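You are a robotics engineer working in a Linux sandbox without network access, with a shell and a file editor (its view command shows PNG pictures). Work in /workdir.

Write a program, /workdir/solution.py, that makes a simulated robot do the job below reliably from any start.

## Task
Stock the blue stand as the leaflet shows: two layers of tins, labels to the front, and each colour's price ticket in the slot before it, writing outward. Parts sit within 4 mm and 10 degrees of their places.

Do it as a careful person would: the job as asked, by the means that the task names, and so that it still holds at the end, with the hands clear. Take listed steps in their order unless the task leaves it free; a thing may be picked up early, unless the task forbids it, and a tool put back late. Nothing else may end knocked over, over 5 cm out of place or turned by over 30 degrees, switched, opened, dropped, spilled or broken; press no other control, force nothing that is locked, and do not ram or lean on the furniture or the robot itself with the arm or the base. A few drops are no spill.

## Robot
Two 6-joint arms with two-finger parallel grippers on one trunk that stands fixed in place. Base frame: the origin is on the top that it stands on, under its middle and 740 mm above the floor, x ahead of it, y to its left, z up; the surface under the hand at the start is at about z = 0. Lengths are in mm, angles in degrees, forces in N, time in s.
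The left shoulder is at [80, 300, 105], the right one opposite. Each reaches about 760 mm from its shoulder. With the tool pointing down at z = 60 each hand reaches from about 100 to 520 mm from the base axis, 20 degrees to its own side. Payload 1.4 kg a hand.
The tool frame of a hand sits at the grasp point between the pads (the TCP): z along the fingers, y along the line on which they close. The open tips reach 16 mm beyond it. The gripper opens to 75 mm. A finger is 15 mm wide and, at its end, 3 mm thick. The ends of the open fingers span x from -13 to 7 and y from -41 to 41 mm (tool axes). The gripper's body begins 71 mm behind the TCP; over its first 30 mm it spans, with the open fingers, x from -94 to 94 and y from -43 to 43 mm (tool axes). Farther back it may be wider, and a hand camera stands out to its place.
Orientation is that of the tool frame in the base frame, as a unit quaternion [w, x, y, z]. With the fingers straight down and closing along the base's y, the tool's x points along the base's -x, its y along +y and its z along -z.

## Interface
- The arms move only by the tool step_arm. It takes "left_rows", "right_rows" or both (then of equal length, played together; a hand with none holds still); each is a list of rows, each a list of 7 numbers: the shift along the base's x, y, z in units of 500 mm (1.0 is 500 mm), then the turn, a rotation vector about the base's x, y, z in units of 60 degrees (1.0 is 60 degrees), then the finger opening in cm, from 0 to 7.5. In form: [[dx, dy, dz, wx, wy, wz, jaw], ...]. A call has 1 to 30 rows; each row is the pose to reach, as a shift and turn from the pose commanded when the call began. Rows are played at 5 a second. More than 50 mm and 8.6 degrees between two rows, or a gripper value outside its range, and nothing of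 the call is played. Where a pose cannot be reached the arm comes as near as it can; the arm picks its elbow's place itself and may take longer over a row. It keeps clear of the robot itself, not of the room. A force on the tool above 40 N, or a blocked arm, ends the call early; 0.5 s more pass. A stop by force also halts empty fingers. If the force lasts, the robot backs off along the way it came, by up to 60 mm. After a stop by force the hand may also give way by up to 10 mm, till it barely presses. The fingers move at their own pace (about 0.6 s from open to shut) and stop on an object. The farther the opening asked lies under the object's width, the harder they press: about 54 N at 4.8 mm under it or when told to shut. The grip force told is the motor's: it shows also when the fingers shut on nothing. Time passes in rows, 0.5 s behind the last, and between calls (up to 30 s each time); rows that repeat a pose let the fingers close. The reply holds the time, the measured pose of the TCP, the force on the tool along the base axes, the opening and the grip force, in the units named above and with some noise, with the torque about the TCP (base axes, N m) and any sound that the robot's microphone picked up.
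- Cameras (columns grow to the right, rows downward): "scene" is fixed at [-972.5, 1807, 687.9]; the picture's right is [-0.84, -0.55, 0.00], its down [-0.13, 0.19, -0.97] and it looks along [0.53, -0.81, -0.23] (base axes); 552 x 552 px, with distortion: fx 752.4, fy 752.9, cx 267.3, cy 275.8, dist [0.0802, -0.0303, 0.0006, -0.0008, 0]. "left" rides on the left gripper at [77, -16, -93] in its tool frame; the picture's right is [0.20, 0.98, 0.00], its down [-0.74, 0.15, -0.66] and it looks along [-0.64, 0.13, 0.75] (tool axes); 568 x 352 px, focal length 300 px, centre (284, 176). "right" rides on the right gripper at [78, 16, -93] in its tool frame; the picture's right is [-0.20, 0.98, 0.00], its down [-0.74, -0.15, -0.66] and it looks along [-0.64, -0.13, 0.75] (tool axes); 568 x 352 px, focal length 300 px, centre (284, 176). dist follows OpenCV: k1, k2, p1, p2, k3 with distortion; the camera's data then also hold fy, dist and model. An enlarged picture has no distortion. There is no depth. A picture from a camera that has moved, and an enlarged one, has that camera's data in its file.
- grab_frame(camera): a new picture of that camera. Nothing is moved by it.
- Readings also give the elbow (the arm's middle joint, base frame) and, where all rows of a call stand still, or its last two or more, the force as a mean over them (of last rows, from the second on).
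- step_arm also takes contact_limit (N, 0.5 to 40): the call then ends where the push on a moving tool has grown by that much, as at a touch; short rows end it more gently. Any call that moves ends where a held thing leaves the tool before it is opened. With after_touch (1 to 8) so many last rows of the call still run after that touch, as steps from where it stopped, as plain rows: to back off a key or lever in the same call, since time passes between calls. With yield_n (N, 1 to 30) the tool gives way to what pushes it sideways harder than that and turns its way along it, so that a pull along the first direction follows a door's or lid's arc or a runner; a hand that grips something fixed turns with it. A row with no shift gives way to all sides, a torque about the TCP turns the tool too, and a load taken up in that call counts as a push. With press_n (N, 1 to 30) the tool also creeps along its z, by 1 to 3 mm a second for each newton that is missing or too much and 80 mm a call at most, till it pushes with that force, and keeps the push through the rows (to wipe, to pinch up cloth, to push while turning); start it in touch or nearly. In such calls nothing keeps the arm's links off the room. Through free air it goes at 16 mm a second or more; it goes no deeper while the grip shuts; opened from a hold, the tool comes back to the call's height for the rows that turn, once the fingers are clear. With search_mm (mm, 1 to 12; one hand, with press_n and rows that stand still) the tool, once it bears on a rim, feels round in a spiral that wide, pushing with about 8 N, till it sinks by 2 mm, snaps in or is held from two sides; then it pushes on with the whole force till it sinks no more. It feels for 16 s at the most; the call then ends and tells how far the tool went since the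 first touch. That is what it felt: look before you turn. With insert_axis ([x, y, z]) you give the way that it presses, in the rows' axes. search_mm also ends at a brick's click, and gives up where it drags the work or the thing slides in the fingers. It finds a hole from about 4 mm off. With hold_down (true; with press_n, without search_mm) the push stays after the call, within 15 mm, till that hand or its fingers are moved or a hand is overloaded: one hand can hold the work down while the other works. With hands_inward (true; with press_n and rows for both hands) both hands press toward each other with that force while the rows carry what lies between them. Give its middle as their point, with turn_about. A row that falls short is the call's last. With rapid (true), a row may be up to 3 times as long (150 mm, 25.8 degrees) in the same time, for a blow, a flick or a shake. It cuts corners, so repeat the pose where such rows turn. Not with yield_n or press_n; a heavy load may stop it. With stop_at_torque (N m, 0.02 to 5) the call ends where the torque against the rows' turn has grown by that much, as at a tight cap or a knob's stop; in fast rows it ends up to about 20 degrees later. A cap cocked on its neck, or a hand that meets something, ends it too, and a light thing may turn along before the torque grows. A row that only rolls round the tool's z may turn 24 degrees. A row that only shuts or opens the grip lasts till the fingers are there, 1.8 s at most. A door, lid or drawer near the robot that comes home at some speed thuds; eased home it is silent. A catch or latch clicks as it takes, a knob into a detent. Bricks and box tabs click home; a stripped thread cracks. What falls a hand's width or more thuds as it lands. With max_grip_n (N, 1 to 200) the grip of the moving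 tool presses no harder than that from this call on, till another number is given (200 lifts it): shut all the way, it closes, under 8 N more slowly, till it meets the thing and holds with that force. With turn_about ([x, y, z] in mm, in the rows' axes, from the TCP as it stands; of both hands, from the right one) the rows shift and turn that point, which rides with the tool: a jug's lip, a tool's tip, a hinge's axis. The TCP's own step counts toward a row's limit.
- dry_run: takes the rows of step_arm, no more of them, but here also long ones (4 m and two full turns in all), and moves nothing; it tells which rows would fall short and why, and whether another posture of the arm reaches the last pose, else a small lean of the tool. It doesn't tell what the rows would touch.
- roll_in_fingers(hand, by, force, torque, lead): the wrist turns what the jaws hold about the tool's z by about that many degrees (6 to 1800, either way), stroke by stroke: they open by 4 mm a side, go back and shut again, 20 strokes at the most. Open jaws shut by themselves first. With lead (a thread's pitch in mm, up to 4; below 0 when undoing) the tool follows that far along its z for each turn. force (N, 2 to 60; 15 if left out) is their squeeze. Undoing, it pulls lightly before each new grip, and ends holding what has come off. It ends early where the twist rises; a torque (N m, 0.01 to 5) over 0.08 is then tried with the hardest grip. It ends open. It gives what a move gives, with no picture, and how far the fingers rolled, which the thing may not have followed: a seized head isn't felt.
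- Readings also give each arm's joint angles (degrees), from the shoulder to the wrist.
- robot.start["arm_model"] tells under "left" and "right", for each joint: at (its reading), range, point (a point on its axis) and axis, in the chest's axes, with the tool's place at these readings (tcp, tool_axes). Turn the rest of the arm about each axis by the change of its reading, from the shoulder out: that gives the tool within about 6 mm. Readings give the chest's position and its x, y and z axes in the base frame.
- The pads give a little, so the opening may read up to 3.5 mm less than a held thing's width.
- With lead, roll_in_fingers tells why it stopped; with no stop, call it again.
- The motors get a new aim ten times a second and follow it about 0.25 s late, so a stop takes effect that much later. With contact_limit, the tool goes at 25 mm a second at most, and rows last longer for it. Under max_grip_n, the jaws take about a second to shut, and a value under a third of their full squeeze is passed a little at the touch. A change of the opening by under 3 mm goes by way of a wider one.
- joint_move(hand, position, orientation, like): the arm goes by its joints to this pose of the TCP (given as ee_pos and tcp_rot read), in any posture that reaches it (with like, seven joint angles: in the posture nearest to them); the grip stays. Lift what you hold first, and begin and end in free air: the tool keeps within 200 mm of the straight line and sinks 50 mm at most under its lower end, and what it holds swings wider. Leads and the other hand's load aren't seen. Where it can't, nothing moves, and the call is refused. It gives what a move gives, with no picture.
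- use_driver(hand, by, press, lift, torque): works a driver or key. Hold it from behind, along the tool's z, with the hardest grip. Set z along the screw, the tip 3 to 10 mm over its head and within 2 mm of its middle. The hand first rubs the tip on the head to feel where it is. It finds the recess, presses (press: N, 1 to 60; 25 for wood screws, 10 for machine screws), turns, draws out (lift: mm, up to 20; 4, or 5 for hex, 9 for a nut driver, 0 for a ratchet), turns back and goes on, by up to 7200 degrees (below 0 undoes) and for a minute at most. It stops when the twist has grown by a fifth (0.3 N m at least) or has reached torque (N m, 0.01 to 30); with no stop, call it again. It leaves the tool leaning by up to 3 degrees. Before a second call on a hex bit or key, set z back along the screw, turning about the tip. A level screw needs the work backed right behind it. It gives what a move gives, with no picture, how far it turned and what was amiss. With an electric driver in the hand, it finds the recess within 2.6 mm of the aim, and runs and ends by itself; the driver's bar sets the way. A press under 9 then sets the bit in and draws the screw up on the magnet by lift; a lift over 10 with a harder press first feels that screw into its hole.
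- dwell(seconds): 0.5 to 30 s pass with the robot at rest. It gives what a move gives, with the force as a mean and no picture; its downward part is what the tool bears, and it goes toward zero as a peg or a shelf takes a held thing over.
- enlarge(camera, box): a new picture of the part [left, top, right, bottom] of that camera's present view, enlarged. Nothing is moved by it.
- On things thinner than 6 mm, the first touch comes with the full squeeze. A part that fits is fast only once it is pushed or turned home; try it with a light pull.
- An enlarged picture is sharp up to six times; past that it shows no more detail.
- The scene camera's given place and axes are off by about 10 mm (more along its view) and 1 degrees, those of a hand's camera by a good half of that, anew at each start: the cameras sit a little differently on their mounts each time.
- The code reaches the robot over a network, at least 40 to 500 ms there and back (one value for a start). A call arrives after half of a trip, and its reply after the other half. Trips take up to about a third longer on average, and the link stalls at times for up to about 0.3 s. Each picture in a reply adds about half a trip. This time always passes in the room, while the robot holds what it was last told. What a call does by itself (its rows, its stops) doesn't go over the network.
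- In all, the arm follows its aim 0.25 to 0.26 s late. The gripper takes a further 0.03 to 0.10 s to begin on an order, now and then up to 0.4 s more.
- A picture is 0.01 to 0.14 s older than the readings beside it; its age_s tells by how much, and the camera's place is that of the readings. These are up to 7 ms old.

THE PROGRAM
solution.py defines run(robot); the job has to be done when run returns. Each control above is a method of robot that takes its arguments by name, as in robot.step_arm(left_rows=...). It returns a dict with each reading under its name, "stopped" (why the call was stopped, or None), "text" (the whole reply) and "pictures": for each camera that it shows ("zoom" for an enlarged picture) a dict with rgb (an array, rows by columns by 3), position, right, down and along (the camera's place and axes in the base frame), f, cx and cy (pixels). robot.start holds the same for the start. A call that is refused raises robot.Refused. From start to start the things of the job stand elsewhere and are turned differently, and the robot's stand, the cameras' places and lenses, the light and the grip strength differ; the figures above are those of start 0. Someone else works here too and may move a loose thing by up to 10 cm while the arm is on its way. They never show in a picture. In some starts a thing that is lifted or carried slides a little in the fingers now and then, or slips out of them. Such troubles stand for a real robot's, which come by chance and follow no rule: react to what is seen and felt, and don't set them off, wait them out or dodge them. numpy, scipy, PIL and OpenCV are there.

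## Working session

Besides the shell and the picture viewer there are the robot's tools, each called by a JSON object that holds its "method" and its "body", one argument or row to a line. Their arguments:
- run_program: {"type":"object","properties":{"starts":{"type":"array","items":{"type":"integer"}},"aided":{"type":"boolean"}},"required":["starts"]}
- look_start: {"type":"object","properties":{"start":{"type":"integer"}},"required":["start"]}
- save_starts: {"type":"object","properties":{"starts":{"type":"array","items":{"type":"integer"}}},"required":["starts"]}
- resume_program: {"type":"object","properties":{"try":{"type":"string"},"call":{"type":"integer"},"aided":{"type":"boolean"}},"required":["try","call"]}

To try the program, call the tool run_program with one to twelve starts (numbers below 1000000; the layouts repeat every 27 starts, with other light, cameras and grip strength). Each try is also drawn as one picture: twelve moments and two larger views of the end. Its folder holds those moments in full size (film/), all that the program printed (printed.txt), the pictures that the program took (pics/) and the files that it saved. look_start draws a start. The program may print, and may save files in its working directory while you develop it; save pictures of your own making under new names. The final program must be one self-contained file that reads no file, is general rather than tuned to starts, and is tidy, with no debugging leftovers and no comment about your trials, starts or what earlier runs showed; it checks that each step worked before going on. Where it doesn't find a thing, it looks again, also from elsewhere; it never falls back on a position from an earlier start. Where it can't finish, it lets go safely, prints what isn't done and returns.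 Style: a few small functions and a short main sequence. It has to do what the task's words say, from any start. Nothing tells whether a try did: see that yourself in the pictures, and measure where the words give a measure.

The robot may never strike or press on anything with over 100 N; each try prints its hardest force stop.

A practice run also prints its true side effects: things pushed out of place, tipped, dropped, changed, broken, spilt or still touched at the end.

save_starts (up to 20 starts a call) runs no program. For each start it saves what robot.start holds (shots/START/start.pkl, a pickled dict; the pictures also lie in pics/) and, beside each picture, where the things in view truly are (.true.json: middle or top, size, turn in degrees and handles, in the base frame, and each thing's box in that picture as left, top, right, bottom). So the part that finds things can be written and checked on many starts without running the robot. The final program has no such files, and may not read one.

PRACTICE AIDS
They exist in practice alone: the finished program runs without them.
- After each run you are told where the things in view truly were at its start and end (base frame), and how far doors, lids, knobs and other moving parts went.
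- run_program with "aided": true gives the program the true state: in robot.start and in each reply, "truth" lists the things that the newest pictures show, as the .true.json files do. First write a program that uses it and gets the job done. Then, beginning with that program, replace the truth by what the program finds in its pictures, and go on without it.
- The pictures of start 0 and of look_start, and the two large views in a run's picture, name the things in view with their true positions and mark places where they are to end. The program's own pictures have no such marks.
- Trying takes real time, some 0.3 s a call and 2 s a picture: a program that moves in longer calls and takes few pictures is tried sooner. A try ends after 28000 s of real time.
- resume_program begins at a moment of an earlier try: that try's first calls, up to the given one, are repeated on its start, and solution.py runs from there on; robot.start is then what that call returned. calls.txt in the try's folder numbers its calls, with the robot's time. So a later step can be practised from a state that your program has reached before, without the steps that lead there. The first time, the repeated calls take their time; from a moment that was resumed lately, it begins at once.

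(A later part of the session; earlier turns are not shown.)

```bash
cd /workdir; cat src/e_plan.py
```

```text
# ---------------------------------------------------------------- keeping clear of the room, and planning

ROOM = [block((-FAR, -FAR, -FAR), (FAR, FAR, 2)), block((-FAR, -FAR, 0), (FAR, -509, FAR)),  # the table and its two walls
        block((385, -FAR, 0), (FAR, FAR, FAR)), block((60, -240, 0), (75, 240, 97))] + BLUE_SOLIDS[4:] + DISPLAYS
RIMS = [block((-FAR, -FAR, -FAR), (FAR, FAR, 16)), block((-81, -240, 0), (60, 240, 22))]  # the fingers stay above these,
GOODS = block((-FAR, -FAR, -FAR), (FAR, FAR, 93))  # free moves above all that may stand on the table
UNSEEN = [block((-FAR, -FAR, 0), (FAR, FAR, 130)), block((-FAR, -FAR, 0), (FAR, -410, FAR)),
          block((80, -FAR, 0), (FAR, FAR, 320)), block((-FAR, 500, 0), (FAR, FAR, FAR))]  # till the stand is found
POST = hull(prism([(60, 0), (45, 100), (-170, 800), (-280, 800), (-60, 0)], -50, 50))
PARKED_ARM = [hull([wall(AROUND[::6], z, 60) for z in (-105, 45)]), block((-60, -65, 280), (270, 65, 530)),
              hull(prism([(50, 0), (20, 430), (-80, 430), (-190, 200), (-40, -40)], -55, 55))]


def obstacles(arm, things, but=None):
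    """The room, the things, the camera post, this arm's foot and the other arm, parked."""
    robot = placed(arm.nominal, PARKED_ARM[:1]) + placed(shift(y=-600 * arm.side) @ arm.nominal, PARKED_ARM) + [POST]
    return (ROOM + placed(arm.base @ inv(arm.nominal), robot) + ([] if arm.sights else UNSEEN)
            + [solid for thing in things if thing is not but and thing is not arm.held for solid in thing.solids()])


def clearance(arm, angles, solids, gap, *carried):
    middles, radii = arm.spheres(angles, gap, *carried)
    return distance(solids, middles) - radii


def route(arm, goal, solids):
    """A clear path to the goal angles: straight if that will do, else a curve bent by two control points."""
    share = np.linspace(0, 1, 26)[:, None]
    straight, gap = arm.angles + share * (goal - arm.angles), max(arm.gap, arm.jaw)
    first, last = clearance(arm, straight[[0, -1]], solids, gap, arm.carried).min(-1)
    needed = np.minimum(np.minimum(first + 60 * share, last + 60 * (1 - share)) - 1, 22)[:, 0]
    bends, scatter = np.zeros((1, 2, 6)), np.array([12, 16, 16, 20, 20, 25]) * DEG
    for _ in range(9):
        paths = straight + 3 * share * (1 - share) * ((1 - share) * bends[:, :1] + share * bends[:, 1:])
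        short = np.maximum(needed - clearance(arm, paths, solids, gap, arm.carried).min(-1),
                           3 * (min(2, *arm.margin(straight[[0, -1]])) - arm.margin(paths))).clip(0)
        order = np.argsort(short.sum(1) + short.max(1) * 5 + 20 * norm(bends).sum(1))
        if short[order[0]].max() < 3:
            return paths[order[0]]
        best = bends[order[:5]]
        scatter = scatter if len(bends) == 1 else .55 * scatter + .45 * best.std(0)
        bends = np.r_[best[:1], best.mean(0) + scatter * RNG.normal(size=(50, 2, 6))]
    return None


def travel(arm, goal, things):
    """Go to the goal angles through free air, if need be by way of a high posture."""
    solids, sunk = obstacles(arm, things) + [GOODS], -clearance(arm, arm.angles, [GOODS], arm.gap, arm.carried).min()
    if sunk > 0:
        arm.follow(arm.reach(shift(z=np.linspace(0, sunk + 14, 4)[1:]) @ arm.tool), 13)
    for high in [None] + [np.r_[swing, -25 * DEG, 80 * DEG, 80 * DEG, 0, goal[5]] for swing in (arm.angles[0], goal[0])]:
        path = None if high is None else route(arm, high, solids)
        if path is not None:
            arm.follow(path)
        path = route(arm, goal, solids)
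        if path is not None:
            return arm.follow(path)
    raise Trouble('there is no clear way')


def best_view(arm, targets, weights, things, taken, far, slant=Tin.SLANT):
    """Angles, unlike those taken, from which the camera sees most of the weighted targets; and which it sees.
    It is to be no farther from them than far, and off them along each axis by the share that slant gives."""
    angles = RNG.uniform([-80, -55, 30, 110, -45, -108], [80, 50, 135, 190, 45, 108], (4000, 6)) * DEG
    angles[:, 3] -= angles[:, 1] + angles[:, 2]
    tools = links(arm.base, angles)[-1]
    usable = (arm.margin(angles) > 4) & (tools[:, 2, 3] > 130)
    angles, cameras = angles[usable], tools[usable] @ arm.mount
    points = apply(inv(cameras), targets)
    seen = (norm(points) < far) & (abs(cameras[:, None, :3, 3] - targets) >= norm(points)[..., None] * slant).all(-1)
    seen &= arm.picture.inside(arm.picture.pixels(points), 30)
    seen[seen] = arm.picture.unhidden(points[seen], placed(inv(arm.mount), arm.hand_solids()), 20)
    score = seen @ weights * np.prod([1 - np.exp(-2 * norm(angles - one) ** 2) for one in taken], 0)
    order = np.argsort(-score)[:400]
    clear = clearance(arm, angles[order], obstacles(arm, things) + [GOODS], arm.gap).min(-1) > 28
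    return angles[order[clear.argmax()]] if clear.any() else PARKED, seen[order[clear.argmax()]]


def ways(arm, thing, T, holds, solids):
    """For a thing at rest at T with the tool at holds in its frame: the angles along which the
    open hand leaves it, and those along which the hand takes it away. Both begin at the grasp."""
    tools = T @ holds
    rise = np.maximum(55, 16 - clearance(arm, joints(arm.base, tools), [GOODS], thing.OPENING).min(-1))[..., None]
    back = -tools[..., None, :2, 2] * (rise.clip(max=73) * [0, 0, 0, 1])[..., None]
    shifts, away = np.vstack([np.zeros(3), thing.way_out(T, solids)]), (T - arm.base)[:2, 3]
    shifts[-1, :2] += away / norm(away) * np.clip(160 - norm(away), 0, 30)  # the arm cannot lift high right at its foot
    foot = T[:3, 3] + shifts - [0, 0, 30]
    return (arm.reach(shift(back[..., 0], back[..., 1], [0, 15, 38, 0] + rise * [0, 0, 0, 1]) @ tools[..., None, :, :]),
            arm.reach(shift(*shifts.T) @ tools[..., None, :, :], foot))


def grip_costs(arm, thing, T, holds, solids, spare):
    """How awkward it is to take or leave the thing at T with each hold; infinite where it cannot be done."""
    costs, tools = np.full(holds.shape[:-2], np.inf), T @ holds
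    near = arm.margin(joints(arm.base, shift(z=np.array([-3, 9])) @ tools[..., None, :, :])).min(-1)
    able = (near > max(spare, -3) / 2) & (abs(tools[..., 2, 1]) < .5)
    if able.any():
        empty, laden = ways(arm, thing, T, holds[able], solids)
        room = clearance(arm, empty[:, [0, 2, 3]], solids + RIMS, thing.OPENING).min((1, 2))
        stops = np.concatenate([laden[:, 1:], (laden[:, 1:3] + laden[:, 2:4]) / 2], 1)
        laden_room = clearance(arm, stops, solids, thing.WIDTH, apply(inv(holds[able]), thing.SKIN)[:, None])
        laden_room[..., -len(thing.SKIN):] += 12
        room = np.min([room, laden_room.min((1, 2)), arm.leeway(empty, thing.OPENING).min(1)], 0)
        fit = (room > spare) & (arm.margin(np.concatenate([empty, laden], 1)).min(1) > max(spare, -3) / 2)
        shunned = np.exp(-4 * norm(empty[:, :1] - arm.setbacks) ** 2).sum(1)
        costs[able] = np.where(fit, 16 * np.exp(-room.clip(-6) / 3.3) + 3 * np.exp(-near[able] / 4) + 2 * shunned, np.inf)
    return costs


class Plan:
    """The cheapest way to bring a thing to one of the spots, if need be by setting it down at others and taking it anew.
    For each spot, and each of the thing's turns on it, ends tells what it costs to leave it there for good."""

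    def __init__(self, arms, thing, spots, ends, things, spare):
        self.thing, self.things, self.spots, self.spare, self.to_go = thing, things, spots, spare, ends
        tables = np.array([[self.costs(arm, T, thing.GRIPS, max(spare, 0)) for T in spots] for arm in arms])
        tables = np.stack([np.roll(tables, -k, -1) for k in range(thing.TURNS)], 2)  # arm, spot, turn, tilt, azimuth
        for _ in range(4):
            held = 4 + thing.GRIP_COSTS + (tables + self.to_go[..., None, None]).min((1, 2))
            self.to_go = np.minimum(ends, (tables + held[:, None, None]).min((0, 3, 4)))
        costs = held + [self.costs(arm, thing.at_rest(), thing.GRIPS, spare) for arm in arms] + RNG.uniform(0, .05, held.shape)
        arm, tilt, azimuth = np.unravel_index(costs.argmin(), costs.shape)
        self.cost, self.arm, self.hold = costs.min(), arms[arm], thing.GRIPS[tilt, azimuth]

    def costs(self, arm, T, holds, spare):
        return grip_costs(arm, self.thing, T, holds, obstacles(arm, self.things, self.thing), spare)

    def leaving(self, arm):
        """Where to set the thing down, as the arm holds it now."""
        turns = turn(2, np.arange(self.thing.TURNS) * 2 * np.pi / self.thing.TURNS)
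        for spare in np.clip(self.spare, 0, 1.5) - 1, -3:
            costs = np.minimum(self.to_go, 99) + [self.costs(arm, T, turns @ arm.hold, spare) for T in self.spots]
            if np.isfinite(costs.min()):
                spot, k = np.unravel_index(costs.argmin(), costs.shape)
                return self.spots[spot] @ turns[k]
        raise Trouble('there is nowhere to set it down')
```

```bash
cd /workdir; cat src/f_job.py
```

```text
# ---------------------------------------------------------------- knowing where things are

class Scene:
    """The arms, the things that they have seen, the goals taken up so far, and hints where a missing thing may be."""

    def __init__(self, robot):
        self.arms = [Arm(robot, name) for name in ('left', 'right')]
        self.things, self.stages, self.hints, self.unsure = [], [], [], True
        self.vacated, self.tries = [], 0  # where tins have stood on the trays; the carries spent on fallen ones

    @property
    def goals(self):
        return sum(self.stages, [])

    def missing(self, goals):
        return [goal for goal in goals if not any(t.sits(goal) for t in self.things)]

    def loose(self):
        return [t for t in self.things if not any(t.sits(goal) for goal in self.goals)]

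    def exposed(self):
        return [t for t in self.things if not any(other.near(shift(z=2 * TIN_HALF) @ t.pose, 30) for other in self.things)]

    def lacking(self, shape):
        """The kind of each thing of this shape that is not known."""
        known = [t.kind for t in self.things if isinstance(t, shape)]
        return [kind for kind in range(4) for _ in range(shape.COUNT - known.count(kind))]

    def new(self, thing):
        return not any(t.same(thing) for t in self.things)

    def note(self, thing):
        self.things[:] = [t for t in self.things if not t.same(thing)] + [thing]

    def forget(self, thing, radius):
        self.things[:] = [t for t in self.things if t is not thing]
        self.hints.append((thing, radius))
        self.unsure = True

    def go(self, arm, angles, things):
        """Move one arm; the other is parked first."""
        for other in self.arms:
            if other is not arm and not other.parked:
                travel(other, PARKED, things)
        travel(arm, angles, things)

    def discover(self, picture, levels):
        """Add the things in the picture that are not known yet: tins at these levels, and tickets."""
        lids = [Tin(None, T) for z in levels for T in find_lids(picture, z + TIN_HALF)
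                if on_stand(T) == (z > LEVELS[0]) and abs(T[1, 3]) < 530]
        lids = list(filter(self.new, lids))
        for guess in filter(self.new, lids + find_tickets(picture)):
            thing = guess.read(picture, blockers(picture, self.things + lids, guess))
            if thing:
                self.note(thing)
            else:
                self.hints.append((guess, 30))

    def discover_fallen(self, picture):
        for kind in set(self.lacking(Tin)):
            thing, sure = find_fallen_tin(picture, kind, self.things)
            if sure:
                self.note(thing)
            elif thing:
                self.hints += [(thing, 30)] * 2

    def get_bearings(self, arm):
        """Calibrate an arm by looking at the stand from various sides."""
        targets, taken = grid([-80, -20, 60], np.linspace(-260, 260, 11), [20]), []
        weights = np.ones(len(targets))
        arm.set_jaw(8)
        while len(arm.sights) < 9:
            if len(taken) == 25:
                raise Trouble('the stand is not to be found')
            angles, seen = best_view(arm, targets, weights, self.things, taken, 520)
            taken.append(angles)
            weights[seen] *= .4
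            self.go(arm, angles, self.things)
            picture = arm.snap(self.things)
            if len(arm.sights) > 4:
                self.discover(picture, LEVELS[:1])

    def search(self, shape):
        """Look round till all things of this shape are known."""
        targets, taken = shape.AREA.copy(), {arm: [] for arm in self.arms}
        for view in range(24):
            if not self.lacking(shape):
                return
            for guess, radius in self.hints:
                if isinstance(guess, shape):
                    middle = np.r_[apply(guess.pose, guess.SKIN).mean(0)[:2], apply(guess.pose, guess.SKIN)[:, 2].max(), 1.5 * .85 ** view]
                    targets = np.vstack([targets, middle + RNG.uniform(-radius, radius, (8, 4)) * [1, 1, 0, 0]])
            self.hints = [hint for hint in self.hints if not isinstance(hint[0], shape)]
            known = [t.pose[:2, 3] for t in self.things if isinstance(t, shape) and t.pose[2, 3] < LEVELS[0] + 5]
            targets = targets[[all(norm(target[:2] - at) > 40 for at in known) for target in targets]]
            options = [(arm, *best_view(arm, targets[:, :3], targets[:, 3], self.things + self.goals, taken[arm],
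                                        320 - 4 * view, shape.SLANT)) for arm in self.arms]
            arm, angles, seen = max(options, key=lambda option: option[2] @ targets[:, 3] * (.35 if option[0].parked else 1))
            taken[arm].append(angles)
            targets[seen, 3] *= .35
            arm.set_jaw(8)
            self.go(arm, angles, self.things + self.goals)
            picture = arm.snap(self.things)
            self.discover(picture, LEVELS)
            if len(self.lacking(Tin)) <= 2 or view > 11:
                self.discover_fallen(picture)

    def measure(self, picture, thing, least=25):
        return thing.fit(picture, thing.at_rest(), thing.RESTING, blockers(picture, self.things, thing), least)

    def view(self, arm, things, taken):
        """Bring the camera to where it sees the first of these things well, and as many of the others as it can."""
        tops = [points[points[:, 2] >= np.median(points[:, 2])] for points in (apply(t.pose, t.SKIN) for t in things)]
        weights = np.concatenate([np.full(len(top), (1 if k else 5) / len(top)) for k, top in enumerate(tops)])
        taken.append(best_view(arm, np.vstack(tops), weights, self.things + self.goals, taken, 240)[0])
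        self.go(arm, taken[-1], self.things + self.goals)

    def locate(self, arm, thing):
        """Measure where a resting thing is: from here, else from elsewhere. One that is not there is forgotten."""
        taken = []
        while True:
            picture = arm.snap(self.things)
            found = self.measure(picture, thing)
            self.discover(picture, LEVELS[abs(LEVELS - thing.pose[2, 3]) < 10])
            if found or thing not in self.things:
                return picture
            if len(taken) == 2:
                self.forget(thing, 100)
                return picture
            self.view(arm, [thing], taken)

    def inspect(self, things):
        """Measure these things anew."""
        left = sorted(things, key=lambda t: t.pose[1, 3])
        while left:
            arm = min(self.arms, key=lambda arm: norm((arm.base - left[0].pose)[:3, 3]))
            self.view(arm, left, [])
            picture = self.locate(arm, left.pop(0))
            left = [t for t in left if t in self.things
                    and not (t.near(picture.camera, 260) and self.measure(picture, t, 60))]


# ---------------------------------------------------------------- handling things

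ELBOW_ROOM = 150  # that is kept free round a fallen tin


class Job(Scene):
    def attempt(self, step, *arguments):
        """Do a step and tell whether it went well; if not, get the hands into free air."""
        try:
            step(*arguments)
            return True
        except Trouble as trouble:
            print('%s: %s' % (step.__name__, trouble))
        for arm in self.arms:
            if len(arm.way_out) and not arm.lost:
                arm.shun(arm.way_out[0])
            with suppress(Trouble):
                arm.set_jaw(arm.jaw or (0 if arm.held else arm.opening))
                arm.withdraw()
        return False

    def catch_up(self):
        """Check what a thing that slipped may have hit, and look for whatever has gone missing."""
        for arm in self.arms:
            if arm.lost:
                (thing, ends), arm.lost = arm.lost, None
                thing.pose = arm.origin
                self.forget(thing, 30)
                self.hints += [(type(thing)(thing.kind, shift(x, y, 20)), radius) for x, y in ends for radius in (60, 120, 240)]
                self.attempt(self.inspect, [t for t in self.exposed() if norm(t.pose[:2, 3] - ends).min() < 130])
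        if self.unsure:
            for shape in Ticket, Tin:
                self.attempt(self.search, shape)
        self.hints, self.unsure = [], False

    def take(self, arm, thing, hold):
        """Look again from just above the thing; if all is as planned, grip it and lift it clear."""
        before, loose = thing.at_rest(), self.loose()
        arm.set_jaw(thing.OPENING)
        self.go(arm, ways(arm, thing, before, hold, obstacles(arm, self.things, thing))[0][-1], self.things)
        there = arm.tool
        self.locate(arm, thing)
        T = thing.at_rest()
        if (thing not in self.things or self.loose() != loose or norm((arm.tool - there)[:3, 3]) > 15
                or not type(thing)(thing.kind, T).near(before, 7, 10)):
            return arm.shun(joints(arm.base, before @ hold))
        arm.way_out, laden = ways(arm, thing, T, hold, obstacles(arm, self.things, thing))
        arm.follow(arm.way_out[-2::-1], 10)
        arm.settle(T @ hold, 1.8)
        arm.opening, arm.origin = thing.OPENING, T
        arm.set_jaw(0)
        if abs(arm.gap - thing.WIDTH) > min(4, .6 * thing.WIDTH):
            raise Trouble('the grip missed')
        if isinstance(thing, Tin) and not (thing.fallen or on_stand(T) or any(thing.near(V, 40) for V in self.vacated)):
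            self.vacated.append(T)
        arm.held, arm.hold, arm.way_out = thing, thing.gripped(inv(T) @ arm.tool), laden
        arm.withdraw()
        self.check_hold(arm)

    def check_hold(self, arm):
        """See how the held thing lies in the fingers; if that is not as it was, it may have slid down."""
        picture, thing = arm.snap(self.things), arm.held
        expected, hidden = arm.tool @ inv(arm.hold), blockers(picture, self.things, thing)
        fits = [(0, expected), (thing.fit(picture, expected, thing.HELD, hidden), thing.pose)]
        if fits[1][0] < .65:
            fits += [(thing.fit(picture, shift(z=-z) @ expected, 14 * thing.HELD, hidden) - .05, thing.pose) for z in (0, 16, 32)]
        thing.pose = max(fits, key=lambda fit: fit[0])[1]
        arm.hold = inv(thing.pose) @ arm.tool

    def leave(self, arm, plan):
        """Set the held thing down where the plan says, let go, and see where it and its neighbours came to rest."""
        thing, solids, T = arm.held, obstacles(arm, self.things), None
        for _ in range(4):
            earlier, T = T, plan.leaving(arm)
            if earlier is not None and np.allclose(earlier, T):
                break
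            self.go(arm, ways(arm, thing, T, arm.hold, solids)[1][-1], self.things)
            self.check_hold(arm)
        arm.way_out = ways(arm, thing, T, arm.hold, solids)[1]
        arm.follow(arm.way_out[-2:1:-1], 12)
        arm.settle(links(arm.base, arm.way_out[2])[-1], 2.5)
        self.check_hold(arm)
        (insert if isinstance(thing, Ticket) else set_down)(arm, T, shift(*thing.way_out(T, solids)[0]))
        arm.way_out, arm.held, thing.pose = ways(arm, thing, T, arm.hold, solids)[0], None, T
        arm.set_jaw(thing.OPENING)
        arm.withdraw()
        picture = self.locate(arm, thing)
        for other in self.things:
            if other is not thing and other.near(T, 70):
                self.measure(picture, other, 60)

    def put_back(self, arm):
        """Set the held thing down where it was or where there is room; failing that, right below the hand."""
        thing = arm.held
        spots = [arm.origin] + self.free(thing, self.vacated * isinstance(thing, Tin))
        plan = Plan(self.arms, thing, spots, np.zeros((len(spots), thing.TURNS)), self.things, 0)
        for step in (self.leave, arm, plan), (self.leave, arm, plan), (let_go, arm):
            if arm.held:
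                self.attempt(*step)

    def room(self, thing, T):
        """How far the thing would be, at T, from the walls and the other things."""
        return distance(ROOM[1:] + [solid for t in self.things if t is not thing for solid in t.solids()], apply(T, thing.SKIN)).min()

    def free(self, thing, spots):
        return [T for T in spots if self.room(thing, T) > -4 and not any(t is not thing and t.near(T, 40) for t in self.things)]

    def plan_to_goal(self, thing, goal, spare):
        """On its way, the thing may be gripped anew where it stands, at other kinds' places, or on a tray near the stand."""
        stage = next(stage for stage in self.stages if goal in stage)
        vacated = sorted([T for T in self.vacated if T[1, 3] * thing.pose[1, 3] > 0 and isinstance(thing, Tin)],
                         key=lambda T: abs(T[1, 3]))
        places = [other.pose for other in stage if other.kind != goal.kind]
        spots = [goal.pose] + self.free(thing, places + [thing.at_rest()]) + self.free(thing, vacated)[:1]
        ends = np.full((len(spots), thing.TURNS), np.inf)
        ends[0, 0] = 0
        return Plan(self.arms, thing, spots, ends, self.things, spare)

    def bare_spots(self):
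        """Spots on the table behind and before each tray, clear of the arms' feet."""
        sites, spots = np.array(self.vacated + [t.pose for t in self.things])[:, :2, 3], []
        for side in 1, -1:
            xs = sites[sites[:, 1] * side > 250, 0]
            spots += [shift(np.median(xs) + way * x, side * y, TIN_HALF)
                      for x, y in ((185, 320), (185, 400), (245, 360)) for way in (1, -1) if len(xs) > 4]
        return [T for T in spots if T[0, 3] > -300 and all(norm((T - arm.base)[:2, 3]) > 170 for arm in self.arms)]

    def plan_aside(self, tin, fallen, spare):
        """Stand the fallen tin, or one that is in its way, on any free spot. A fallen one may first be laid between two."""
        upright = self.free(tin, [goal.pose for goal in self.stages[0]] + self.vacated + self.bare_spots())
        upright = [T for T in upright if tin is fallen or not fallen.near(T, ELBOW_ROOM)]
        lying = [shift(*(A + B)[:2, 3] / 2, A[2, 3] - TIN_HALF + TIN_RADIUS) @ turn(2, np.arctan2(*(B - A)[1::-1, 3])) @ turn(1, np.pi / 2)
                 for A in upright for B in upright if tin is fallen and 40 < norm((A - B)[:2, 3]) < 110 and A[2, 3] == B[2, 3]]
        spots = upright + self.free(tin, lying) + [tin.at_rest()]
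        ends = np.full((len(spots), tin.TURNS), np.inf)
        for end, T in zip(ends, upright):
            end[:] = 5 * np.exp(-self.room(tin, T) / 10) + 2 * (T[2, 3] < LEVELS[0])
        return Plan(self.arms, tin, spots, ends, self.things, spare)

    def best_plan(self, goal, spare):
        """The plan for the loose thing that is best brought to the goal; for the first layer, far ones are preferred."""
        loose = [t for t in self.loose() if t.like(goal) and not t.fallen]
        plans = [self.plan_to_goal(t, goal, spare) for t in [t for t in loose if on_stand(t.pose)] or loose]
        far_first = (goal.pose[2, 3] < 100) / 20
        return min(plans, key=lambda plan: plan.cost - far_first * abs((plan.thing.pose - goal.pose)[1, 3]), default=None)

    def options(self, goals):
        """What might be done next, the most welcome first: pairs of a plan and the goal that it serves, if any."""
        fallen, astray = [t for t in self.things if t.fallen], [t for t in self.loose() if on_stand(t.pose)]
        goals = [goal for goal in goals if not any(t.near(goal.pose, ELBOW_ROOM) for t in fallen)]
        goals.sort(key=lambda goal: not any(t.like(goal) for t in astray))
        yield from ((self.plan_aside(tin, tin, 2), None) for tin in fallen)
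        yield from ((self.best_plan(goal, spare), goal) for goal in goals for spare in (4, 1.5))
        yield from ((self.best_plan(goal, -goal.tries / 3), goal) for goal in goals)
        for tin in fallen:
            beside = [t for t in self.exposed() if isinstance(t, Tin) and tin.near(t.pose, ELBOW_ROOM) and (tin.pose - t.pose)[2, 3] < 60]
            beside.sort(key=lambda t: norm((t.pose - tin.pose)[:3, 3]))
            yield from ((self.plan_aside(t, tin, 0), None) for t in beside)
            yield self.plan_aside(tin, tin, -6), None

    def carry(self, plan):
        """Take a thing and set it down again. Fallen tins that may have moved by it are then looked at afresh."""
        arm, unsteady = plan.arm, [t for t in self.things if t.fallen and t.near(plan.thing.pose, ELBOW_ROOM)]
        went_well = self.attempt(self.take, arm, plan.thing, plan.hold)
        if not arm.held:
            return self.doubt([] if went_well else [plan.thing])
        for _ in range(3):
            if arm.held:
                self.attempt(self.leave, arm, plan)
        if arm.held:
            self.put_back(arm)
            unsteady = self.loose()
        self.doubt(unsteady)

    def doubt(self, things):
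        for thing in things:
            self.forget(thing, 30)

    def advance(self, goals):
        """Make one carry. If none can be made, look again."""
        for plan, goal in self.options(goals):
            if plan and np.isfinite(plan.cost):
                (goal or self).tries += 1
                return self.carry(plan)
        for goal in goals:
            goal.tries += 4
        self.doubt(self.loose())
        self.unsure = True

    def fill(self):
        """Fill the goals, stage by stage."""
        self.catch_up()
        while self.missing(self.goals):
            goals = [goal for goal in next(filter(None, map(self.missing, self.stages))) if goal.tries < 15]
            if not goals or self.tries > 30:
                raise Trouble('the %s cannot be placed' % self.missing(self.goals)[0])
            self.advance(goals)
            self.catch_up()

    def complete(self, goals):
        """Take up one more stage: fill it, measure all that shows on the stand anew, and put right what is off."""
        self.stages.append(goals)
        self.fill()
        self.attempt(self.inspect, [t for t in self.exposed() if on_stand(t.pose)])
        self.fill()

    def rest(self):
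        for arm in self.arms * 2:
            if not arm.parked:
                self.attempt(travel, arm, PARKED, self.things + self.goals)


def foot_miss(arm, T):
    return ((arm.held.pose - T) @ arm.held.FOOT)[:3, 3]


def set_down(arm, T, above):
    """Lower the held tin onto its place; if it lands beside it, lift it and allow for that."""
    allowance = np.zeros(3)
    for _ in range(4):
        arm.move(shift(*allowance) @ above @ T @ arm.hold, 5)
        arm.move(shift(*allowance - (0, 0, 1)) @ T @ arm.hold, 2.5, touching=True)
        miss = foot_miss(arm, T)
        if miss[2] > 4:
            raise Trouble('the tin does not get down')
        if norm(miss[:2]) < 1:
            return
        allowance[:2] -= .6 * miss[:2].clip(-2.5, 2.5)


def insert(arm, T, above):
    """Try the held ticket's foot in the slot; once it sinks, push it home."""
    allowance = np.zeros(3)
    for aside in 0, 0, 0, 1.5, -1.5, 0, 2.8, -2.8:
        allowance[1] += aside
        arm.move(shift(*allowance) @ above @ T @ arm.hold, 4)
        arm.move(shift(*allowance - (0, 0, 11)) @ above @ T @ arm.hold, 2, touching=True)
        miss = foot_miss(arm, above @ T)
        if miss[2] < -7.5:
            arm.move(shift(z=-3) @ T @ arm.hold, 3, touching=True)
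            if foot_miss(arm, T)[2] < 6:
                return
        allowance[:2] = RNG.normal(0, .5, 2) + .5 * (allowance - miss)[:2]
    raise Trouble('the ticket does not go into its slot')


def let_go(arm):
    """Lower the held thing till it rests on something, and open the fingers."""
    with suppress(Trouble):
        for _ in range(40):
            T = shift(z=-10) @ arm.tool
            arm.follow([arm.reach(T)], 4)
            if arm.tool[2, 3] > T[2, 3] + 5:
                break
    arm.held, arm.way_out = None, [arm.reach(shift(z=60) @ arm.tool)]
    arm.set_jaw(arm.opening)
    arm.withdraw()


def wake(arm):
    """From wherever the hand is: up, a little inward, and into the parked posture."""
    swing, raised = arm.angles[0], shift(z=30) @ arm.tool
    higher = shift(*(raised[:3, 3] + (-25 * np.cos(swing), -25 * np.sin(swing), 60))) @ grip(swing, 25 * DEG)
    arm.follow([joints(arm.base, raised), joints(arm.base, higher), np.r_[swing, np.array([-25, 85, 80, 0, 0]) * DEG]])
    arm.follow(PARKED)


def farthest_first(goals, arms):
    """The places that only one arm reaches come first; those between the arms serve for handing over till then."""
    middle = np.mean([arm.base[1, 3] for arm in arms]).clip(-60, 60)
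    return sorted(goals, key=lambda goal: -abs(goal.pose[1, 3] - middle))


def tightest_first(goals, arms, things):
    """The ticket nearest to an arm's foot comes first, while the other slots are free for gripping it anew."""
    gaps = [[norm((t.pose - arm.base)[:2, 3]) for t in things if t.like(goal) for arm in arms] for goal in goals]
    return [goals[k] for k in np.argsort([min(gap, default=FAR) for gap in gaps])]


def run(robot):
    job = Job(robot)
    lower, upper = ([Tin(k // 2, shift(0, (3.5 - k) * PITCH, z)) for k in range(8)] for z in LEVELS[1:])
    tickets = [Ticket(k, Ticket(k, shift(SLOT_X, y, Ticket.LEVEL)).at_rest()) for k, y in enumerate(SLOT_YS)]
    try:
        for arm in job.arms:
            wake(arm)
        for arm in job.arms:
            job.get_bearings(arm)
        job.complete(farthest_first(lower, job.arms))
        job.complete(farthest_first(upper, job.arms))
        job.complete(tightest_first(tickets, job.arms, job.things))
    except Trouble as trouble:
        print('stopped:', trouble)
    job.rest()
    for goal in job.missing(lower + upper + tickets):
        print('not done:', goal)
```

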